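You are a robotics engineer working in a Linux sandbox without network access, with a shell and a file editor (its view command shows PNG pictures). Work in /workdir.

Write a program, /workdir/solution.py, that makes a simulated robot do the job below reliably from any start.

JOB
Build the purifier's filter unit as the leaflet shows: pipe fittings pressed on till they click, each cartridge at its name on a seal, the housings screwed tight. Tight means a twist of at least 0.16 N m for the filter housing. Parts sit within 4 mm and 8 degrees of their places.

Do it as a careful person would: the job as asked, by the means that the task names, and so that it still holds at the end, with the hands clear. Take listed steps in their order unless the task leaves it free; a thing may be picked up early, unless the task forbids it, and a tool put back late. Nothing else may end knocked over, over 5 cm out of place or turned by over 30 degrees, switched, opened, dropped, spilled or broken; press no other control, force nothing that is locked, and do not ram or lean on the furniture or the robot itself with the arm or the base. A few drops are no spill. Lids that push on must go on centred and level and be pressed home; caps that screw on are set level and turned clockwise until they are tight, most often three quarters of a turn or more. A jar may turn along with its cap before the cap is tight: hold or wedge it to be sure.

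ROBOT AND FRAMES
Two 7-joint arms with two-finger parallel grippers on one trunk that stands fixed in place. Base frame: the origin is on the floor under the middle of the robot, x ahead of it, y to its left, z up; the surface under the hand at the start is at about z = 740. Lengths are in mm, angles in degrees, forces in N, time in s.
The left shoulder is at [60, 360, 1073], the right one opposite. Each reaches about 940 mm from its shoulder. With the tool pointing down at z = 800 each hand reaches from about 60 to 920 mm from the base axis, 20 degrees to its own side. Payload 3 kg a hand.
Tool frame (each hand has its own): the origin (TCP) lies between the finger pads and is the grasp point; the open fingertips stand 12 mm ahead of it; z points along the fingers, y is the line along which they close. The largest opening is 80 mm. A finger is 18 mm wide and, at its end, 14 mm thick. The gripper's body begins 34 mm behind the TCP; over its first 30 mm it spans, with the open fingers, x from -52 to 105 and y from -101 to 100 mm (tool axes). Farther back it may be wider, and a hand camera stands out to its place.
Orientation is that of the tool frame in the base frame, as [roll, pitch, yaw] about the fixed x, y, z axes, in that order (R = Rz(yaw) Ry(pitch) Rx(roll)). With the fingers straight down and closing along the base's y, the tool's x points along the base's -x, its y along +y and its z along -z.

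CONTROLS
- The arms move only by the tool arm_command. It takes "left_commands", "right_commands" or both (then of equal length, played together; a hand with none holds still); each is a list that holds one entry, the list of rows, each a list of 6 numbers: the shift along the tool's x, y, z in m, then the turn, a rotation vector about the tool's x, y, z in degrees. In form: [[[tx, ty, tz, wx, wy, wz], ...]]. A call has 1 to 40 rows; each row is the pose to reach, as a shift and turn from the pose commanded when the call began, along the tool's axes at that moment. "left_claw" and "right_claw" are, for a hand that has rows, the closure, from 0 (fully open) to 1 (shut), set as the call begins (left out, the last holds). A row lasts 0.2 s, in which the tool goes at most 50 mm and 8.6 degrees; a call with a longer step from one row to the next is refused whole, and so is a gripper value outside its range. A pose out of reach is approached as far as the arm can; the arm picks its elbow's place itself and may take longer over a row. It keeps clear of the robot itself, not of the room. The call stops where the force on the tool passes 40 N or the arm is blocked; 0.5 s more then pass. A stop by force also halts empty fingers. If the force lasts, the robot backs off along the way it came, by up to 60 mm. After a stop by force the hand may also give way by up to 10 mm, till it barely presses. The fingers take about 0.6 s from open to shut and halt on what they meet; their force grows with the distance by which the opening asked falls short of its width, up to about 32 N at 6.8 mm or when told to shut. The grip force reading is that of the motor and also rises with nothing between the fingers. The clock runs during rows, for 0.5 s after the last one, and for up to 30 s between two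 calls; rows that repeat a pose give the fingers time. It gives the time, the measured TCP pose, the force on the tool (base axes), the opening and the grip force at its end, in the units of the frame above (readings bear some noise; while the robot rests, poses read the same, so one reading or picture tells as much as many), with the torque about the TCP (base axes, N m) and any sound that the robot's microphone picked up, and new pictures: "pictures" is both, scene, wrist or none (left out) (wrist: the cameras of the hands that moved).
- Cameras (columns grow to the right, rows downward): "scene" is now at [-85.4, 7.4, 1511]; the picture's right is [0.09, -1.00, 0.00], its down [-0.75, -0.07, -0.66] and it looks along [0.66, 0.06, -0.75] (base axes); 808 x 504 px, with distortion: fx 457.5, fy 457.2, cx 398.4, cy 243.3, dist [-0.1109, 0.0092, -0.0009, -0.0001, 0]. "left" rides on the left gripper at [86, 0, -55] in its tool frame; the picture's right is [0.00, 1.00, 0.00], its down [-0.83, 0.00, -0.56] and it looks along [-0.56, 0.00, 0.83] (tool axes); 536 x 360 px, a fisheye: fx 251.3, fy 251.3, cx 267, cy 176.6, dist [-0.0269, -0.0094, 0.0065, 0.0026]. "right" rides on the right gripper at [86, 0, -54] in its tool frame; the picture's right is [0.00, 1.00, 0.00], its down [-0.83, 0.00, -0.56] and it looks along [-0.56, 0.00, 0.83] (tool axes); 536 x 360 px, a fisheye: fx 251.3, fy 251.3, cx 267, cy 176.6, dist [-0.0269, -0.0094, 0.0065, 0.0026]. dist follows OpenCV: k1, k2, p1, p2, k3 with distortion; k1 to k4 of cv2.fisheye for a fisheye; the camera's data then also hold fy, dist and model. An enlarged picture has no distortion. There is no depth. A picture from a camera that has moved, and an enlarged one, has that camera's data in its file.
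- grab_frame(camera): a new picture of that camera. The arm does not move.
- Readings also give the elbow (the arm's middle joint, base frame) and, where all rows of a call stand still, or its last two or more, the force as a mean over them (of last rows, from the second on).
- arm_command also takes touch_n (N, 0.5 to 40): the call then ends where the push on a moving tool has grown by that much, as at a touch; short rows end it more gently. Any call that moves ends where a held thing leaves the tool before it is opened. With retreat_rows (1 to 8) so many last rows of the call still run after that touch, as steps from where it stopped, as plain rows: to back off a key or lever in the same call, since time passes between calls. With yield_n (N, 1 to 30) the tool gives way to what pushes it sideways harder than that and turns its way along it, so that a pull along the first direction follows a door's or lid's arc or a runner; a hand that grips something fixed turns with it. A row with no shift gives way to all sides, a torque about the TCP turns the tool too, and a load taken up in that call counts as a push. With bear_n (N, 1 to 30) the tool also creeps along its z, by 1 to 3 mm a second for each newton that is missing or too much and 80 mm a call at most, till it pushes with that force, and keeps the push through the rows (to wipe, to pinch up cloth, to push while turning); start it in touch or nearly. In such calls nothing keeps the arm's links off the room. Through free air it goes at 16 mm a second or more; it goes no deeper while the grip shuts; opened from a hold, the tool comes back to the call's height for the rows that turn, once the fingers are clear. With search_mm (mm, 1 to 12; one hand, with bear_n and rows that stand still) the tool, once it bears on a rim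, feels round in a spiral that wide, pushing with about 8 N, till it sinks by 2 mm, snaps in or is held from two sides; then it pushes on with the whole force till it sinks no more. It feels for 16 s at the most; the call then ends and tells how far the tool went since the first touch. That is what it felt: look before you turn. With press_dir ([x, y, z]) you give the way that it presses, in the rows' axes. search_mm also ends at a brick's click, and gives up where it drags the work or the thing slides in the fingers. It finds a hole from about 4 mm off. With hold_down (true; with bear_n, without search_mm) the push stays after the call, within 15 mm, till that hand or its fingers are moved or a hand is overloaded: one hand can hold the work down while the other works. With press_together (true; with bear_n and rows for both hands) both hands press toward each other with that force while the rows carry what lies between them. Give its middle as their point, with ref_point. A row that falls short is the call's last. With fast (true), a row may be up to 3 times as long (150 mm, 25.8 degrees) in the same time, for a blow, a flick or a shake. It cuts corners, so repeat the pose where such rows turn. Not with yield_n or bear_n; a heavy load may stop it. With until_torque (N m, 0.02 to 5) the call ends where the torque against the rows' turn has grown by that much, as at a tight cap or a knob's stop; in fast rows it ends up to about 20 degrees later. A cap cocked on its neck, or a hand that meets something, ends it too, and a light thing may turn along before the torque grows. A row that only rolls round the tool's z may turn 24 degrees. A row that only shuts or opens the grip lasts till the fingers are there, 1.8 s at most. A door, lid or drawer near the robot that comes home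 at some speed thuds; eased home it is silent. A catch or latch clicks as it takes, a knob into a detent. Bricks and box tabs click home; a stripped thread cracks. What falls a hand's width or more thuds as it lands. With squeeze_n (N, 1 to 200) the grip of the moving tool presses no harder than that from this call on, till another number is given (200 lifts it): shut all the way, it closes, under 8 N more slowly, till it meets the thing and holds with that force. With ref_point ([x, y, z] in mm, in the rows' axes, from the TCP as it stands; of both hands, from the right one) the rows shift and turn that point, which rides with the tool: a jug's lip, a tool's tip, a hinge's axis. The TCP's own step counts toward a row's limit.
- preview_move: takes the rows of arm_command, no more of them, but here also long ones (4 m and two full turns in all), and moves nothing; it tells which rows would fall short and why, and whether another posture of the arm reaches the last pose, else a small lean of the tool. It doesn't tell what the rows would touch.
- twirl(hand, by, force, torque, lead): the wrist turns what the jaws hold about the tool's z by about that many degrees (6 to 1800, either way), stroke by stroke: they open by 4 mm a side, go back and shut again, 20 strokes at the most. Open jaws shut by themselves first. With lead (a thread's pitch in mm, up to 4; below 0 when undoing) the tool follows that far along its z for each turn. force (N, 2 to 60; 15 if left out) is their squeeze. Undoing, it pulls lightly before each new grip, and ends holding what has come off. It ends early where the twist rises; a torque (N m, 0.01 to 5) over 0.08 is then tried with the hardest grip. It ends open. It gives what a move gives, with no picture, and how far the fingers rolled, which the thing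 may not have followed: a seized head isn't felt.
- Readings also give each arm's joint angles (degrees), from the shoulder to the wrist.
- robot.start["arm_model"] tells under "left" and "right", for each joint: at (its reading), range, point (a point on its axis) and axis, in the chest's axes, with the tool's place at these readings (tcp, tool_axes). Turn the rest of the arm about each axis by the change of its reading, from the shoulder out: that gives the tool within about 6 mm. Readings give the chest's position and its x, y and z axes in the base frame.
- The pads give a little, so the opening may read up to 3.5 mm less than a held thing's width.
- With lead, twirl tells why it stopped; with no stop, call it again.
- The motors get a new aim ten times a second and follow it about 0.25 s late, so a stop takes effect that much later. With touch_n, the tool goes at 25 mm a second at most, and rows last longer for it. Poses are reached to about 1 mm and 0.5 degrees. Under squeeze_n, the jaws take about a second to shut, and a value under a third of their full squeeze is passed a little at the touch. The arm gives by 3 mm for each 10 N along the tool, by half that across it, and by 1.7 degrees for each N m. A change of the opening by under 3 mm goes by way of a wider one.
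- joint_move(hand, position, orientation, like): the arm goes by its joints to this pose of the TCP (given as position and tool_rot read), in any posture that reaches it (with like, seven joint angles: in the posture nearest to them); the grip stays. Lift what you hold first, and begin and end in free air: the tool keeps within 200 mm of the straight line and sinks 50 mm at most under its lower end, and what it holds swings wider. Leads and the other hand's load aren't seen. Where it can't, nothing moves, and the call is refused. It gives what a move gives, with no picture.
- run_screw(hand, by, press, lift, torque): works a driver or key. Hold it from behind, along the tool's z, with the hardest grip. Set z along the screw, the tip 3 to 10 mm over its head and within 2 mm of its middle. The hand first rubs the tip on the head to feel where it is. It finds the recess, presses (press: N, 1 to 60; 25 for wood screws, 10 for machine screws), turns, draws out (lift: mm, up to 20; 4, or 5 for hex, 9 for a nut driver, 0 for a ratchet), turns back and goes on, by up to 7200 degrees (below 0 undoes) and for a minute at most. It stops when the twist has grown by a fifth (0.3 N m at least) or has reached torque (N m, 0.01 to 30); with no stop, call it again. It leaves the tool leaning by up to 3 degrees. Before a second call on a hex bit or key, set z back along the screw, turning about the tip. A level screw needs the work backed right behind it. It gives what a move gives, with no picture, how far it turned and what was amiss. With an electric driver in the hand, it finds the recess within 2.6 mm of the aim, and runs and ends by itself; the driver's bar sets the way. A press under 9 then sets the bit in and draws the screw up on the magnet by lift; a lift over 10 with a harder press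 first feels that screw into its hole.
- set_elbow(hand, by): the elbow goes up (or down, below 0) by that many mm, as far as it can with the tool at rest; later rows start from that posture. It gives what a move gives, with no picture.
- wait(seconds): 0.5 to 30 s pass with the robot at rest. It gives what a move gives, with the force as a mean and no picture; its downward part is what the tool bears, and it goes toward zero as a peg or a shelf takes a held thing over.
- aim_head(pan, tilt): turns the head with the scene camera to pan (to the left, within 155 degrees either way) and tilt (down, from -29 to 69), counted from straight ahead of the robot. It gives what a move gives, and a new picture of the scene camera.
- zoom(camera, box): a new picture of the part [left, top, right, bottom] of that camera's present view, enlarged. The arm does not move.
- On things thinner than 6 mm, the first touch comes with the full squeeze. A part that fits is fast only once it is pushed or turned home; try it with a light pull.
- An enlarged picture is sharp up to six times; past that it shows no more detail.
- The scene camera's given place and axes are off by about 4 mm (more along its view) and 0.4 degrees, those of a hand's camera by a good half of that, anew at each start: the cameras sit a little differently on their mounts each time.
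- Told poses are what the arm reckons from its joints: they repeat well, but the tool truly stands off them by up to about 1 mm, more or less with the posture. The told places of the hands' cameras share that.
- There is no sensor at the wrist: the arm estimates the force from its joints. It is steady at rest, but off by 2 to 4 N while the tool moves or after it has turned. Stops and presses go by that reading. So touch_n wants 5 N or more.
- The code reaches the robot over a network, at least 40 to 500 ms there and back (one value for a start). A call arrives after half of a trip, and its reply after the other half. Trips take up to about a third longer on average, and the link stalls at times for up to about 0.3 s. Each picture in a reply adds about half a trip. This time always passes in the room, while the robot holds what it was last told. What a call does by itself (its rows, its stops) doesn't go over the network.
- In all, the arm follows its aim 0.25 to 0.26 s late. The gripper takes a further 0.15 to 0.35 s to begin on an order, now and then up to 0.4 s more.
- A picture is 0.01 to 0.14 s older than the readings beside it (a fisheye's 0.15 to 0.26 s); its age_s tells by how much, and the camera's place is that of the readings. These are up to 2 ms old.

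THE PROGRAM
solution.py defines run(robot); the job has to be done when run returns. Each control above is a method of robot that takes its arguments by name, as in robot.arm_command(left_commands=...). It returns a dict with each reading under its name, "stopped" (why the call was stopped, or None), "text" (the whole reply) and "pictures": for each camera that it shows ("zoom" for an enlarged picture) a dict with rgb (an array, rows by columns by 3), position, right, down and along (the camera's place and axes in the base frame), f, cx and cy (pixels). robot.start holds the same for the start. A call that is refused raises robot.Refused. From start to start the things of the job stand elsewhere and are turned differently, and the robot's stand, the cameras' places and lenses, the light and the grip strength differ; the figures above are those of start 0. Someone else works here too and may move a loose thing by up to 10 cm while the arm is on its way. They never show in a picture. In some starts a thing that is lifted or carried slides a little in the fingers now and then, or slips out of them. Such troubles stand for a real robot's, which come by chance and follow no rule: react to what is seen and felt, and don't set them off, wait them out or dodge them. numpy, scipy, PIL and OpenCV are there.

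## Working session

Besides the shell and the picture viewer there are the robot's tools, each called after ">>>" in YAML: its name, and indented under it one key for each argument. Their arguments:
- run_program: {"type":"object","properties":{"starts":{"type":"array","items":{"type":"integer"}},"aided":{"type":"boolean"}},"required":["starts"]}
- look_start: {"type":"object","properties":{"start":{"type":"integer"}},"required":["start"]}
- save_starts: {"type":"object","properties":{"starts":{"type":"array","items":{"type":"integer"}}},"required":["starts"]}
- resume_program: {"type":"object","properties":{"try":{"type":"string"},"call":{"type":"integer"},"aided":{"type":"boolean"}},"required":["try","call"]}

Start 0 reads:
t: 0.0
left_position: [495.8, 192.3, 1094.4]
left_tool_rot: [-180.0, 0.1, 180.0]
left_wrist_force: [0.0, 0.0, 0.0]
left_moment: [0.0, 0.0, 0.0]
left_finger_gap: 80.0
left_gripper_force: 0.1
left_joint angles: [12.1, -15.0, 8.5, 131.5, 2.4, 63.4, 19.1]
left_elbow: [53.9, 349.1, 1398.7]
right_position: [437.7, -298.2, 1017.8]
right_tool_rot: [-180.0, 0.0, 180.0]
right_wrist_force: [0.0, 0.0, 0.0]
right_moment: [0.0, 0.0, 0.0]
right_finger_gap: 80.0
right_gripper_force: 0.0
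right_joint angles: [4.9, -25.2, 4.3, 152.8, 2.4, 52.3, 7.4]
right_elbow: [0.0, -359.0, 1394.1]
chest position: [-0.1, 0.0, 1073.1]
chest axes: [[1.0, 0.0004, 0.0], [-0.0004, 1.0, 0.0], [0.0, 0.0, 1.0]]
head pan, tilt: [5.4, 48.7]
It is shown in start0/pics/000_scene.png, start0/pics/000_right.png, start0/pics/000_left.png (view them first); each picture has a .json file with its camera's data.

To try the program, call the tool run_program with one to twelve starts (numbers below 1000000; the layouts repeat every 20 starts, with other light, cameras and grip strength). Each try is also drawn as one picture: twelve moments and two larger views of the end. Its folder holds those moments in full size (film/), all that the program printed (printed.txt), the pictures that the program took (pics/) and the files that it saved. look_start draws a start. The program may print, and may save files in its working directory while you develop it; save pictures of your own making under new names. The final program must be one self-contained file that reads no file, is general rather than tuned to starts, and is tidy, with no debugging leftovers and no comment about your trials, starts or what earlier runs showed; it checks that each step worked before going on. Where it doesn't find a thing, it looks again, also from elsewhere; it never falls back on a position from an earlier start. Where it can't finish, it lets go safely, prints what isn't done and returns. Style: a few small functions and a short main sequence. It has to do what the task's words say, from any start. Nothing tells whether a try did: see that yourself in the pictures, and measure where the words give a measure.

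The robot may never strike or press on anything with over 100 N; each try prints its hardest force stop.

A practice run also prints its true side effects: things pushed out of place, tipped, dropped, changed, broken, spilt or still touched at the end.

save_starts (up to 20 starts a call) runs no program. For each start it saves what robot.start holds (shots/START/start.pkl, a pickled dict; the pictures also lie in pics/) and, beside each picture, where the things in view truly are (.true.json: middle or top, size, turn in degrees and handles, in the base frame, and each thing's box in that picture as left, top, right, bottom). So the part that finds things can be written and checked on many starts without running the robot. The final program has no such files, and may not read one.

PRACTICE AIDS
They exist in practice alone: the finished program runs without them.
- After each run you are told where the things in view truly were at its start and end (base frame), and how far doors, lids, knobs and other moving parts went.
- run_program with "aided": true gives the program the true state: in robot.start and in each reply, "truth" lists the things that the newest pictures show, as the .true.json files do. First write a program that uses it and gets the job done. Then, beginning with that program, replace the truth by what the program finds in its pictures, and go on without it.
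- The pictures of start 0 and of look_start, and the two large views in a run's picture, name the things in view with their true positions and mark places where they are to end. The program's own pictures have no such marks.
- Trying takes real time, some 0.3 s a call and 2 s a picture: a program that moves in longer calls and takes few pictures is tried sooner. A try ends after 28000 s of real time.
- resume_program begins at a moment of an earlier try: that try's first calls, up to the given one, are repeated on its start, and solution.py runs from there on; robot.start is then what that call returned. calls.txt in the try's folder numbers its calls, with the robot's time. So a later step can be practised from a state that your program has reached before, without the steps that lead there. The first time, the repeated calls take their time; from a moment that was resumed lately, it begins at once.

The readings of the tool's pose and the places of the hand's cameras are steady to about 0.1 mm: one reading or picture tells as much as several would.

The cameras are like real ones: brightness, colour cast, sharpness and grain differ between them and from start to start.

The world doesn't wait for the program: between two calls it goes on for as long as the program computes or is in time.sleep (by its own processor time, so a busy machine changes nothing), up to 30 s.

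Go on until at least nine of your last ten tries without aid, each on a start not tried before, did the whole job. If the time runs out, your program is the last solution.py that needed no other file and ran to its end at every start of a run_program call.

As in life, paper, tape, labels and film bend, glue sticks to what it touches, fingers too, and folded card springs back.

```bash
cd /workdir; ls -laR . | head -50; cat start0/pics/*.json; nproc; free -g
```

```text
.:
total 16
drwxr-xr-x  4 agent agent 4096 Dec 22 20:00 .
drwxr-xr-x 22 root  root  4096 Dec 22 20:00 ..
drwxr-xr-x  2 agent agent 4096 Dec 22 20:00 pics
drwxr-xr-x  3 agent agent 4096 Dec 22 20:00 start0

./pics:
total 8
drwxr-xr-x 2 agent agent 4096 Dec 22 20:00 .
drwxr-xr-x 4 agent agent 4096 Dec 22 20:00 ..

./start0:
total 12
drwxr-xr-x 3 agent agent 4096 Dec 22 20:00 .
drwxr-xr-x 4 agent agent 4096 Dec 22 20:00 ..
drwxr-xr-x 2 agent agent 4096 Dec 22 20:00 pics

./start0/pics:
total 1148
drwxr-xr-x 2 agent agent   4096 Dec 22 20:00 .
drwxr-xr-x 3 agent agent   4096 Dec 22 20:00 ..
-rw-r--r-- 1 agent agent    270 Jan  1  1970 000_left.json
-rw-r--r-- 1 agent agent 317543 Jan  1  1970 000_left.png
-rw-r--r-- 1 agent agent    269 Jan  1  1970 000_right.json
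-rw-r--r-- 1 agent agent 313213 Jan  1  1970 000_right.png
-rw-r--r-- 1 agent agent    273 Jan  1  1970 000_scene.json
-rw-r--r-- 1 agent agent 517202 Jan  1  1970 000_scene.png
{"position": [408.7, 192.8, 1148.7], "right": [0.0005, 1.0, 0.0006], "down": [0.8265, -0.0008, 0.5629], "along": [0.5629, 0.0002, -0.8265], "f": 251.3, "cx": 267.0, "cy": 176.6, "fy": 251.3, "dist": [-0.0269, -0.0094, 0.0065, 0.0026], "model": "fisheye", "age_s": 0.239}{"position": [353.1, -297.4, 1073.2], "right": [0.001, 1.0, 0.001], "down": [0.8269, -0.0014, 0.5623], "along": [0.5623, 0.0002, -0.8269], "f": 251.3, "cx": 267.0, "cy": 176.6, "fy": 251.3, "dist": [-0.0269, -0.0094, 0.0065, 0.0026], "model": "fisheye", "age_s": 0.213}{"position": [-85.4, 7.4, 1511.0], "right": [0.0943, -0.9955, 0.0], "down": [-0.7481, -0.0709, -0.6598], "along": [0.6569, 0.0622, -0.7514], "f": 457.5, "cx": 398.4, "cy": 243.3, "fy": 457.2, "dist": [-0.1109, 0.0092, -0.0009, -0.0001, 0], "model": "radial", "age_s": 0.13}2
               total        used        free      shared  buff/cache   available
Mem:               3           0           3           0           0           3
Swap:              0           0           0
```

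View /workdir/start0/pics/000_scene.png

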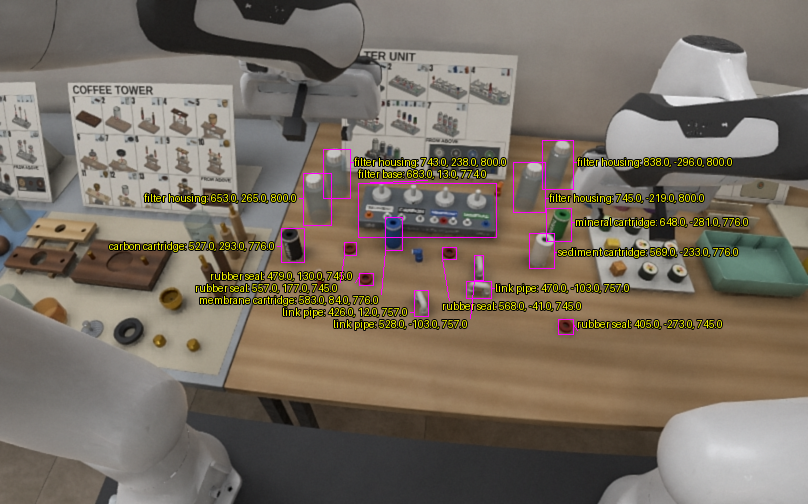

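View /workdir/start0/pics/000_right.png

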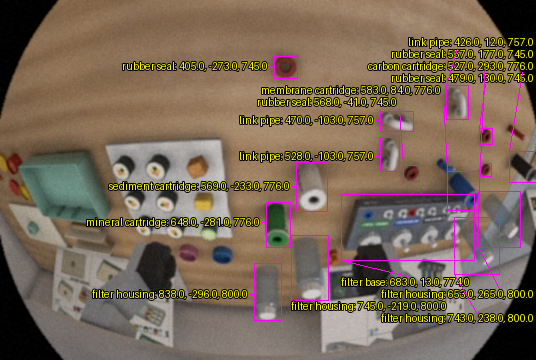

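View /workdir/start0/pics/000_left.png

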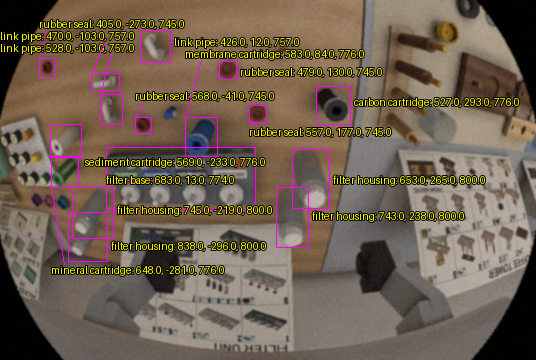

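>>> save_starts:
  starts: [0,1,2,3,4,5,6,7,8,9,10,11,12,13,14,15,16,17,18,19]

```text
shots/0: start.pkl, pics/000_scene.true.json, pics/000_right.true.json, pics/000_left.true.json
shots/1: start.pkl, pics/000_scene.true.json, pics/000_right.true.json, pics/000_left.true.json
shots/2: start.pkl, pics/000_scene.true.json, pics/000_right.true.json, pics/000_left.true.json
shots/3: start.pkl, pics/000_scene.true.json, pics/000_right.true.json, pics/000_left.true.json
shots/4: start.pkl, pics/000_scene.true.json, pics/000_right.true.json, pics/000_left.true.json
shots/5: start.pkl, pics/000_scene.true.json, pics/000_right.true.json, pics/000_left.true.json
shots/6: start.pkl, pics/000_scene.true.json, pics/000_right.true.json, pics/000_left.true.json
shots/7: start.pkl, pics/000_scene.true.json, pics/000_right.true.json, pics/000_left.true.json
shots/8: start.pkl, pics/000_scene.true.json, pics/000_right.true.json, pics/000_left.true.json
shots/9: start.pkl, pics/000_scene.true.json, pics/000_right.true.json, pics/000_left.true.json
shots/10: start.pkl, pics/000_scene.true.json, pics/000_right.true.json, pics/000_left.true.json
shots/11: start.pkl, pics/000_scene.true.json, pics/000_right.true.json, pics/000_left.true.json
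shots/12: start.pkl, pics/000_scene.true.json, pics/000_right.true.json, pics/000_left.true.json
shots/13: start.pkl, pics/000_scene.true.json, pics/000_right.true.json, pics/000_left.true.json
shots/14: start.pkl, pics/000_scene.true.json, pics/000_right.true.json, pics/000_left.true.json
shots/15: start.pkl, pics/000_scene.true.json, pics/000_right.true.json, pics/000_left.true.json
shots/16: start.pkl, pics/000_scene.true.json, pics/000_right.true.json, pics/000_left.true.json
shots/17: start.pkl, pics/000_scene.true.json, pics/000_right.true.json, pics/000_left.true.json
shots/18: start.pkl, pics/000_scene.true.json, pics/000_right.true.json, pics/000_left.true.json
shots/19: start.pkl, pics/000_scene.true.json, pics/000_right.true.json, pics/000_left.true.json
```

```bash
cd /workdir; ls -R shots | head -40; cat shots/0/pics/*scene*.true.json; python3 -c "
import pickle
s=pickle.load(open('shots/0/start.pkl','rb'))
for k,v in s.items():
    if k!='pictures': print(k,':',v)
for k,v in s['pictures'].items(): print(k,{a:(b if a!='rgb' else b.shape) for a,b in v.items()})
"
```

```text
shots:
0
1
10
11
12
13
14
15
16
17
18
19
2
3
4
5
6
7
8
9

shots/0:
pics
start.pkl

shots/0/pics:
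000_left.json
000_left.png
000_left.true.json
000_right.json
000_right.png
000_right.true.json
000_scene.json
000_scene.png
000_scene.true.json

shots/1:
pics
start.pkl
{"time_s": 0.0, "things": [{"name": "filter base", "centre": [683.0, 13.0, 774.0], "size": [310.0, 120.0, 68.0], "yaw": -90.0, "tilt": 0, "foot_top_z": [740.0, 808.0], "box": [358, 183, 496, 237]}, {"name": "rubber seal", "centre": [479.0, 130.0, 745.0], "size": [28.0, 28.0, 10.0], "yaw": -145.0, "tilt": 0, "foot_top_z": [740.0, 750.0], "box": [359, 273, 373, 285]}, {"name": "sediment cartridge", "centre": [569.0, -233.0, 776.0], "size": [36.0, 36.0, 72.0], "yaw": -21.0, "tilt": 0, "foot_top_z": [740.0, 812.0], "box": [529, 233, 554, 268]}, {"name": "rubber seal", "centre": [568.0, -41.0, 745.0], "size": [28.0, 28.0, 10.0], "yaw": 40.0, "tilt": 0, "foot_top_z": [740.0, 750.0], "box": [442, 247, 456, 259]}, {"name": "carbon cartridge", "centre": [527.0, 293.0, 776.0], "size": [36.0, 36.0, 72.0], "yaw": -108.0, "tilt": 0, "foot_top_z": [740.0, 812.0], "box": [281, 228, 304, 262]}, {"name": "rubber seal", "centre": [557.0, 177.0, 745.0], "size": [28.0, 28.0, 10.0], "yaw": -178.0, "tilt": 0, "foot_top_z": [740.0, 750.0], "box": [344, 242, 356, 255]}, {"name": "membrane cartridge", "centre": [583.0, 84.0, 776.0], "size": [36.0, 36.0, 72.0], "yaw": 85.0, "tilt": 0, "foot_top_z": [740.0, 812.0], "box": [385, 217, 402, 250]}, {"name": "rubber seal", "centre": [405.0, -273.0, 745.0], "size": [28.0, 28.0, 10.0], "yaw": 121.0, "tilt": 0, "foot_top_z": [740.0, 750.0], "box": [558, 319, 573, 334]}, {"name": "mineral cartridge", "centre": [648.0, -281.0, 776.0], "size": [36.0, 36.0, 72.0], "yaw": -151.0, "tilt": 0, "foot_top_z": [740.0, 812.0], "box": [546, 208, 571, 241]}, {"name": "filter housing", "centre": [653.0,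 265.0, 800.0], "size": [52.0, 52.0, 120.0], "yaw": -149.0, "tilt": 0, "foot_top_z": [740.0, 860.0], "box": [303, 173, 331, 225]}, {"name": "filter housing", "centre": [745.0, -219.0, 800.0], "size": [52.0, 52.0, 120.0], "yaw": -83.0, "tilt": 0, "foot_top_z": [740.0, 860.0], "box": [513, 162, 545, 212]}, {"name": "filter housing", "centre": [743.0, 238.0, 800.0], "size": [52.0, 52.0, 120.0], "yaw": -101.0, "tilt": 0, "foot_top_z": [740.0, 860.0], "box": [323, 149, 350, 198]}, {"name": "filter housing", "centre": [838.0, -296.0, 800.0], "size": [52.0, 52.0, 120.0], "yaw": -135.0, "tilt": 0, "foot_top_z": [740.0, 860.0], "box": [542, 140, 573, 189]}, {"name": "link pipe", "centre": [528.0, -103.0, 757.0], "size": [49.0, 17.0, 34.0], "yaw": 5.0, "tilt": 0, "foot_top_z": [740.0, 774.0], "box": [474, 255, 483, 280]}, {"name": "link pipe", "centre": [426.0, 12.0, 757.0], "size": [49.0, 17.0, 34.0], "yaw": 24.0, "tilt": 0, "foot_top_z": [740.0, 774.0], "box": [414, 290, 428, 316]}, {"name": "link pipe", "centre": [470.0, -103.0, 757.0], "size": [49.0, 17.0, 34.0], "yaw": -95.0, "tilt": 0, "foot_top_z": [740.0, 774.0], "box": [466, 281, 491, 298]}]}stopped : None
text : t: 0.0
left_position: [495.8, 192.3, 1094.4]
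left_tool_rot: [-180.0, 0.1, 180.0]
left_wrist_force: [0.0, 0.0, 0.0]
left_moment: [0.0, 0.0, 0.0]
left_finger_gap: 80.0
left_gripper_force: 0.1
left_joint angles: [12.1, -15.0, 8.5, 131.5, 2.4, 63.4, 19.1]
left_elbow: [53.9, 349.1, 1398.7]
right_position: [437.7, -298.2, 1017.8]
right_tool_rot: [-180.0, 0.0, 180.0]
right_wrist_force: [0.0, 0.0, 0.0]
right_moment: [0.0, 0.0, 0.0]
right_finger_gap: 80.0
right_gripper_force: 0.0
right_joint angles: [4.9, -25.2, 4.3, 152.8, 2.4, 52.3, 7.4]
right_elbow: [0.0, -359.0, 1394.1]
chest position: [-0.1, 0.0, 1073.1]
chest axes: [[1.0, 0.0004, 0.0], [-0.0004, 1.0, 0.0], [0.0, 0.0, 1.0]]
head pan, tilt: [5.4, 48.7]
t : 0.0
left_position : [495.8, 192.3, 1094.4]
left_tool_rot : [-180.0, 0.1, 180.0]
left_wrist_force : [0.0, 0.0, 0.0]
left_moment : [0.0, 0.0, 0.0]
left_finger_gap : 80.0
left_gripper_force : 0.1
left_joint angles : [12.1, -15.0, 8.5, 131.5, 2.4, 63.4, 19.1]
left_elbow : [53.9, 349.1, 1398.7]
right_position : [437.7, -298.2, 1017.8]
right_tool_rot : [-180.0, 0.0, 180.0]
right_wrist_force : [0.0, 0.0, 0.0]
right_moment : [0.0, 0.0, 0.0]
right_finger_gap : 80.0
right_gripper_force : 0.0
right_joint angles : [4.9, -25.2, 4.3, 152.8, 2.4, 52.3, 7.4]
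right_elbow : [0.0, -359.0, 1394.1]
chest position : [-0.1, 0.0, 1073.1]
chest axes : [[1.0, 0.0004, 0.0], [-0.0004, 1.0, 0.0], [0.0, 0.0, 1.0]]
head pan, tilt : [5.4, 48.7]
arm_model : {'left': {'at': [12.07, -15.05, 8.45, 131.49, 2.42, 63.38, 19.13], 'range': [[-164.0, 164.0], [-99.0, 99.0], [-164.0, 164.0], [6.0, 174.0], [-164.0, 164.0], [-33.0, 179.0], [-209.0, 119.0]], 'point': [[60.0, 360.0, 0.0], [60.0, 360.0, 0.0], [-20.2, 377.2, 305.2], [54.3, 348.8, 326.4], [412.4, 220.8, 228.3], [412.4, 220.8, 228.3], [495.7, 192.0, 121.4]], 'axis': [[0.0, 0.0, -1.0], [0.209, 0.9779, 0.0], [0.2539, -0.0543, -0.9657], [0.3456, 0.9376, 0.0382], [-0.8449, 0.2932, 0.4473], [0.328, 0.9447, 0.0004], [-0.0009, -0.0001, 1.0]], 'slides': [False, False, False, False, False, False, False], 'tcp': [495.7, 192.0, 21.4], 'tool_axes': [[-1.0, 0.0003, -0.0009], [0.0003, 1.0, 0.0001], [0.0009, 0.0001, -1.0]]}, 'right': {'at': [4.9, -25.24, 4.32, 152.84, 2.36, 52.35, 7.4], 'range': [[-164.0, 164.0], [-99.0, 99.0], [-164.0, 164.0], [6.0, 174.0], [-164.0, 164.0], [-33.0, 179.0], [-209.0, 119.0]], 'point': [[60.0, -360.0, 0.0], [60.0, -360.0, 0.0], [-74.2, -371.5, 285.8], [-0.6, -359.0, 320.9], [350.4, -310.1, 151.7], [350.4, -310.1, 151.7], [437.7, -298.7, 44.7]], 'axis': [[0.0, 0.0, 1.0], [-0.0853, 0.9964, 0.0], [-0.4248, -0.0364, 0.9045], [-0.153, 0.9877, -0.0321], [0.7853, 0.1018, -0.6107], [-0.1282, 0.9917, 0.0004], [0.0002, 0.0005, -1.0]], 'slides': [False, False, False, False, False, False, False], 'tcp': [437.7, -298.7, -55.3], 'tool_axes': [[-1.0, 0.0006, -0.0002], [0.0006, 1.0, 0.0005], [0.0002, 0.0005, -1.0]]}}
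scene {'position': array([ -85.4,    7.4, 1511. ]), 'right': array([ 0.0943, -0.9955,  0.    ]), 'down': array([-0.7481, -0.0709, -0.6598]), 'along': array([ 0.6569,  0.0622, -0.7514]), 'f': 457.5, 'cx': 398.4, 'cy': 243.3, 'fy': 457.2, 'dist': array([-1.109e-01,  9.200e-03, -9.000e-04, -1.000e-04,  0.000e+00]), 'model': 'radial', 'age_s': 0.13, 'rgb': (504, 808, 3)}
right {'position': array([ 353.1, -297.4, 1073.2]), 'right': array([0.001, 1.   , 0.001]), 'down': array([ 0.8269, -0.0014,  0.5623]), 'along': array([ 5.623e-01,  2.000e-04, -8.269e-01]), 'f': 251.3, 'cx': 267.0, 'cy': 176.6, 'fy': 251.3, 'dist': array([-0.0269, -0.0094,  0.0065,  0.0026]), 'model': 'fisheye', 'age_s': 0.213, 'rgb': (360, 536, 3)}
left {'position': array([ 408.7,  192.8, 1148.7]), 'right': array([5.e-04, 1.e+00, 6.e-04]), 'down': array([ 8.265e-01, -8.000e-04,  5.629e-01]), 'along': array([ 5.629e-01,  2.000e-04, -8.265e-01]), 'f': 251.3, 'cx': 267.0, 'cy': 176.6, 'fy': 251.3, 'dist': array([-0.0269, -0.0094,  0.0065,  0.0026]), 'model': 'fisheye', 'age_s': 0.239, 'rgb': (360, 536, 3)}
```

```bash
cd /workdir; mkdir -p dev; python3 -c "
from PIL import Image
for g in range(5):
    im=Image.new('RGB',(1616,1008))
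    for i in range(4):
        im.paste(Image.open(f'shots/{g*4+i}/pics/000_scene.png'),((i%2)*808,(i//2)*504))
    im.save(f'dev/m{g}.png')
"
cat > solution.py <<'E'
import numpy as np
def run(robot):
    r=robot.zoom(camera='scene', box=[340,40,530,190])
    print(r['text'])
    print({a:(b if a!='rgb' else b.shape) for a,b in r['pictures']['zoom'].items()})
    robot.zoom(camera='scene', box=[350,160,510,260])
    robot.zoom(camera='scene', box=[370,230,510,320])
    # move left arm away
    r=robot.arm_command(left_commands=[[[0,0.03*i,0,0,0,0] for i in range(1,9)]],pictures='both')
    print(r['text'])
    robot.zoom(camera='scene', box=[330,40,530,190])
    robot.zoom(camera='scene', box=[330,45,435,115])
    robot.zoom(camera='scene', box=[420,45,525,115])
    robot.zoom(camera='scene', box=[330,90,435,160])
    robot.zoom(camera='scene', box=[420,115,525,185])
E
```

```text
(no output)
```

>>> run_program:
  starts: [0]

```text
start 0: the program ran to its end; ended at 4 s after 9 calls; force stops 0; side effects: none; picture: runs/002_start0/film.png
truly, at the start (base frame, mm): filter base middle [683.0, 13.0, 774.0], turned -90.0 degrees; rubber seal middle [479.0, 130.0, 745.0], turned -145.0 degrees; sediment cartridge middle [569.0, -233.0, 776.0], turned -21.0 degrees; rubber seal middle [568.0, -41.0, 745.0], turned 40.0 degrees; carbon cartridge middle [527.0, 293.0, 776.0], turned -108.0 degrees; rubber seal middle [557.0, 177.0, 745.0], turned -178.0 degrees; membrane cartridge middle [583.0, 84.0, 776.0], turned 85.0 degrees; rubber seal middle [405.0, -273.0, 745.0], turned 121.0 degrees; mineral cartridge middle [648.0, -281.0, 776.0], turned -151.0 degrees; filter housing middle [653.0, 265.0, 800.0], turned -149.0 degrees; filter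 housing middle [745.0, -219.0, 800.0], turned -83.0 degrees; filter housing middle [743.0, 238.0, 800.0], turned -101.0 degrees; filter housing middle [838.0, -296.0, 800.0], turned -135.0 degrees; link pipe middle [528.0, -103.0, 757.0], turned 5.0 degrees; link pipe middle [426.0, 12.0, 757.0], turned 24.0 degrees; link pipe middle [470.0, -103.0, 757.0], turned -95.0 degrees
truly, at the end (base frame, mm): filter base middle [683.0, 13.0, 774.0], turned -90.0 degrees; rubber seal middle [479.0, 130.0, 745.0], turned -145.0 degrees; sediment cartridge middle [569.0, -233.0, 776.0], turned -21.0 degrees; rubber seal middle [568.0, -41.0, 745.0], turned 40.0 degrees; carbon cartridge middle [527.0, 293.0, 776.0], turned -108.0 degrees; rubber seal middle [557.0, 177.0, 745.0], turned -178.0 degrees; membrane cartridge middle [583.0, 84.0, 776.0], turned 85.0 degrees; rubber seal middle [405.0, -273.0, 745.0], turned 121.0 degrees; mineral cartridge middle [648.0, -281.0, 776.0], turned -151.0 degrees; filter housing middle [653.0, 265.0, 800.0], turned -149.0 degrees; filter housing middle [745.0, -219.0, 800.0], turned -83.0 degrees; filter housing middle [743.0, 238.0, 800.0], turned -101.0 degrees; filter housing middle [838.0, -296.0, 800.0], turned -135.0 degrees; link pipe middle [528.0, -103.0, 757.0], turned 5.0 degrees; link pipe middle [426.0, 12.0, 757.0], turned 24.0 degrees; link pipe middle [470.0, -103.0, 757.0], turned -95.0 degrees
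3.24 times; it has an f, cx and cy of its own
{'position': array([ -85.4,    7.4, 1511. ]), 'right': array([ 0.0939, -0.9956,  0.    ]), 'down': array([-0.7481, -0.0705, -0.6598]), 'along': array([ 0.6569,  0.062 , -0.7514]), 'f': 1480.4, 'cx': 280.8, 'cy': 679.2, 'age_s': 0.137, 'rgb': (507, 808, 3)}
t: 3.0
left_position: [495.9, 431.6, 1094.4]
left_tool_rot: [-179.9, 0.0, 179.9]
left_wrist_force: [-0.2, -0.4, -2.4]
left_moment: [0.04, -0.09, 0.0]
left_finger_gap: 80.0
left_gripper_force: 0.0
left_joint angles: [0.5, -19.6, -9.1, 135.8, -3.3, 63.6, -6.7]
left_elbow: [31.1, 373.2, 1397.9]
right_position: [437.6, -298.5, 1017.7]
right_tool_rot: [-180.0, 0.0, 180.0]
right_wrist_force: [0.2, -2.7, 0.3]
right_moment: [0.28, -0.03, 0.01]
right_finger_gap: 80.0
right_gripper_force: 0.0
right_joint angles: [4.9, -25.2, 4.3, 152.8, 2.4, 52.3, 7.4]
right_elbow: [-1.1, -359.1, 1393.9]
left joints allow a turn about the tool's z of: [250.0, -130.0]
chest position: [-0.1, -0.2, 1073.1]
chest axes: [[1.0, 0.0001, 0.0], [-0.0001, 1.0, 0.0002], [0.0, -0.0002, 1.0]]
head pan, tilt: [5.4, 48.7]
```

View /workdir/dev/m0.png

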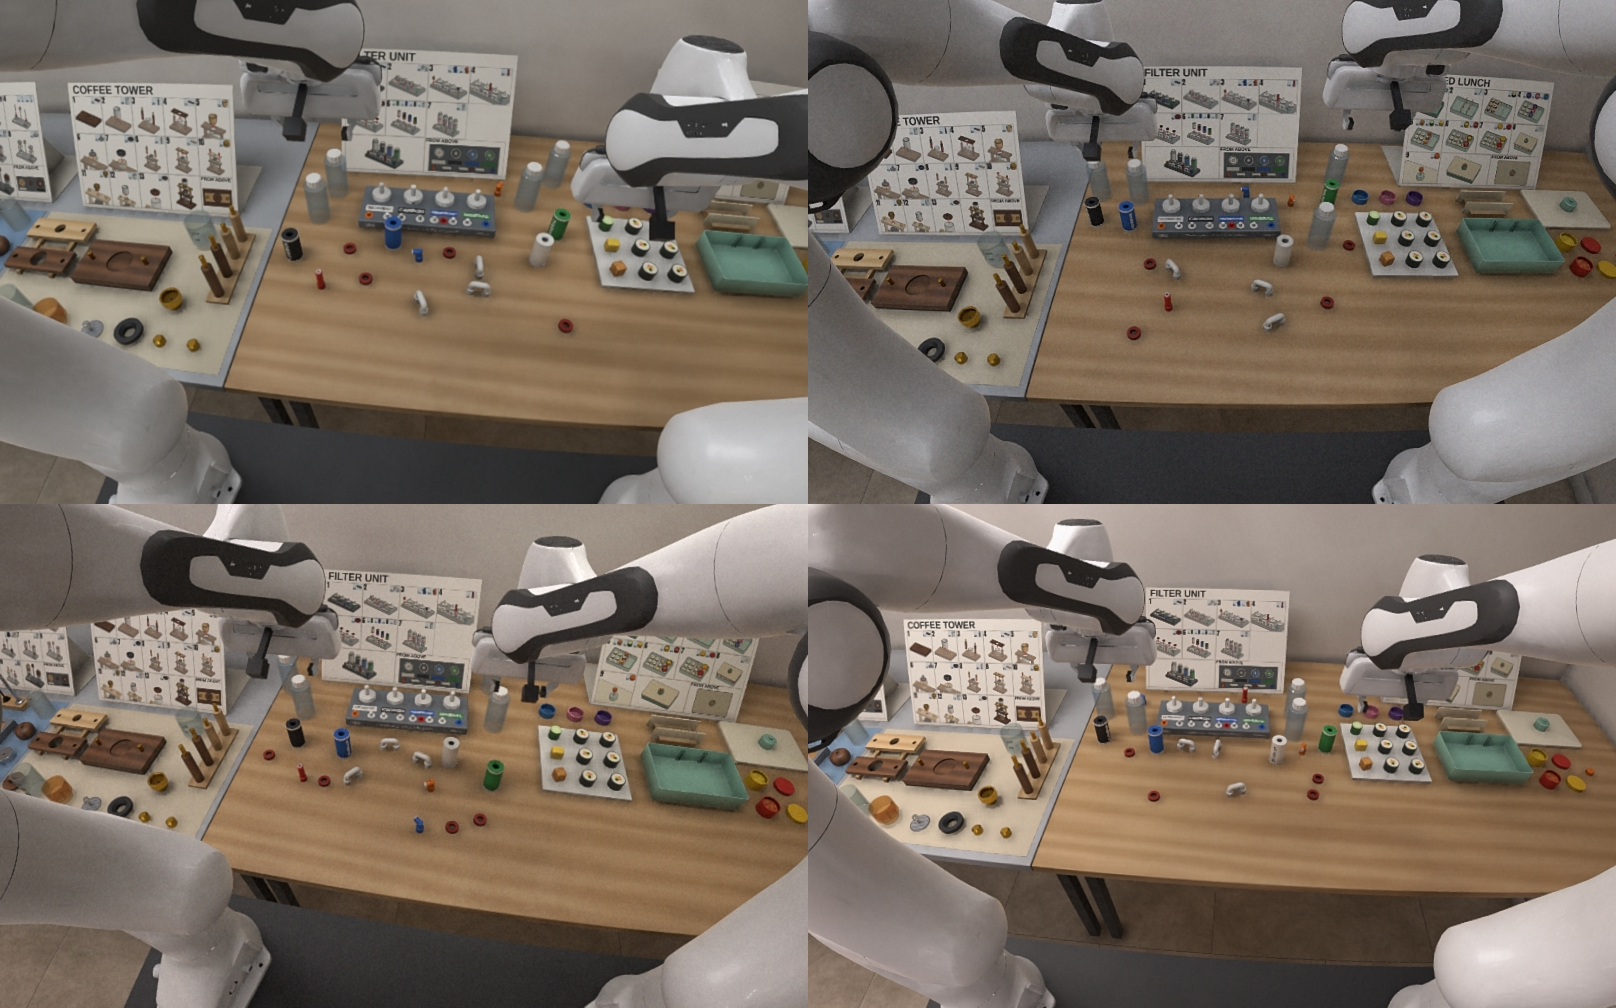

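```bash
cd /workdir; ls -R runs/002_start0; cat runs/002_start0/calls.txt; head -50 runs/002_start0/printed.txt
```

```text
runs/002_start0:
calls.txt
film
film.png
pics
printed.txt
solution.py

runs/002_start0/film:
00_0s.png
01_0s.png
02_0s.png
03_3s.png
04_3s.png
05_3s.png
06_3s.png
07_3s.png
08_3s.png
09_4s.png
10_4s.png
11_4s.png

runs/002_start0/pics:
000_left.json
000_left.png
000_right.json
000_right.png
000_scene.json
000_scene.png
001_zoom.json
001_zoom.png
002_zoom.json
002_zoom.png
003_zoom.json
003_zoom.png
004_left.json
004_left.png
004_scene.json
004_scene.png
005_zoom.json
005_zoom.png
006_zoom.json
006_zoom.png
007_zoom.json
007_zoom.png
008_zoom.json
008_zoom.png
009_zoom.json
009_zoom.png
1 0.1 s zoom
2 0.4 s zoom
3 0.6 s zoom
4 3.0 s arm_command
5 3.3 s zoom
6 3.5 s zoom
7 3.8 s zoom
8 4.0 s zoom
9 4.2 s zoom
3.24 times; it has an f, cx and cy of its own
{'position': array([ -85.4,    7.4, 1511. ]), 'right': array([ 0.0939, -0.9956,  0.    ]), 'down': array([-0.7481, -0.0705, -0.6598]), 'along': array([ 0.6569,  0.062 , -0.7514]), 'f': 1480.4, 'cx': 280.8, 'cy': 679.2, 'age_s': 0.137, 'rgb': (507, 808, 3)}
t: 3.0
left_position: [495.9, 431.6, 1094.4]
left_tool_rot: [-179.9, 0.0, 179.9]
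left_wrist_force: [-0.2, -0.4, -2.4]
left_moment: [0.04, -0.09, 0.0]
left_finger_gap: 80.0
left_gripper_force: 0.0
left_joint angles: [0.5, -19.6, -9.1, 135.8, -3.3, 63.6, -6.7]
left_elbow: [31.1, 373.2, 1397.9]
right_position: [437.6, -298.5, 1017.7]
right_tool_rot: [-180.0, 0.0, 180.0]
right_wrist_force: [0.2, -2.7, 0.3]
right_moment: [0.28, -0.03, 0.01]
right_finger_gap: 80.0
right_gripper_force: 0.0
right_joint angles: [4.9, -25.2, 4.3, 152.8, 2.4, 52.3, 7.4]
right_elbow: [-1.1, -359.1, 1393.9]
left joints allow a turn about the tool's z of: [250.0, -130.0]
chest position: [-0.1, -0.2, 1073.1]
chest axes: [[1.0, 0.0001, 0.0], [-0.0001, 1.0, 0.0002], [0.0, -0.0002, 1.0]]
head pan, tilt: [5.4, 48.7]
```

View /workdir/runs/002_start0/film.png

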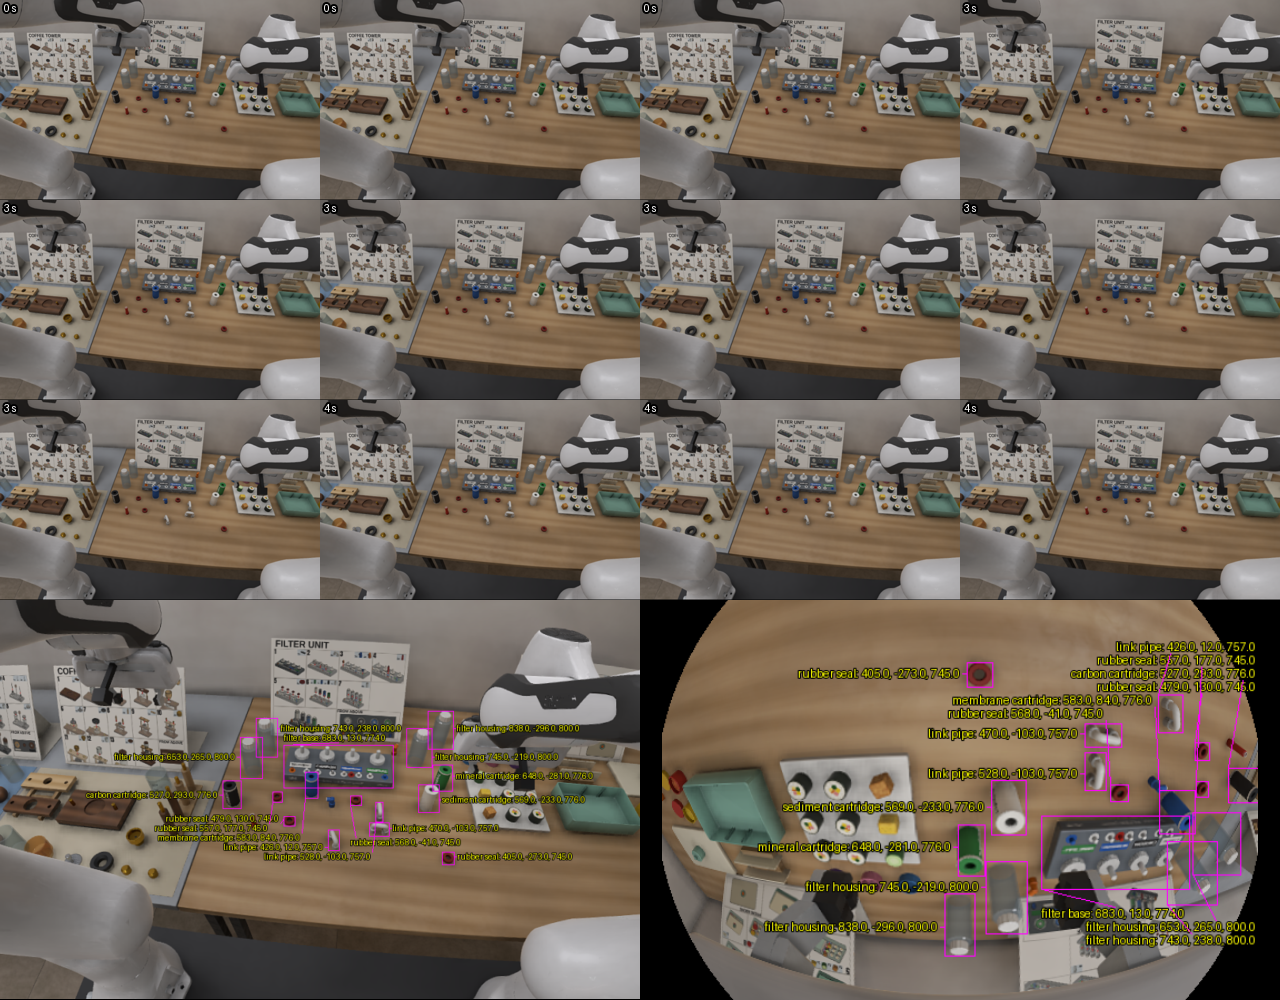

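View /workdir/runs/002_start0/pics/005_zoom.png

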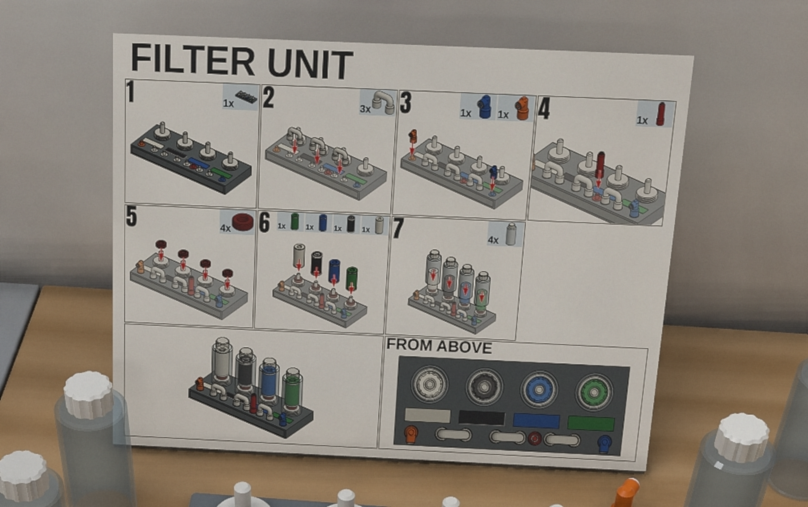

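```bash
cd /workdir; cat > dev/mont.py <<'E'
import sys
from PIL import Image
def mont(out, files, cols=2, scale=1.0):
    ims=[Image.open(f).convert('RGB') for f in files]
    if scale!=1: ims=[i.resize((int(i.width*scale),int(i.height*scale)),Image.LANCZOS) for i in ims]
    w=max(i.width for i in ims); h=max(i.height for i in ims)
    rows=(len(ims)+cols-1)//cols
    im=Image.new('RGB',(w*cols,h*rows))
    for k,i in enumerate(ims): im.paste(i,((k%cols)*w,(k//cols)*h))
    im.save(out)
if __name__=='__main__':
    mont(sys.argv[1], sys.argv[4:], int(sys.argv[2]), float(sys.argv[3]))
E
P=runs/002_start0/pics; python3 dev/mont.py dev/a.png 2 1 $P/00{6,7,8,9}_zoom.png;  python3 dev/mont.py dev/b.png 2 1 $P/00{2,3}_zoom.png
```

```text
(no output)
```

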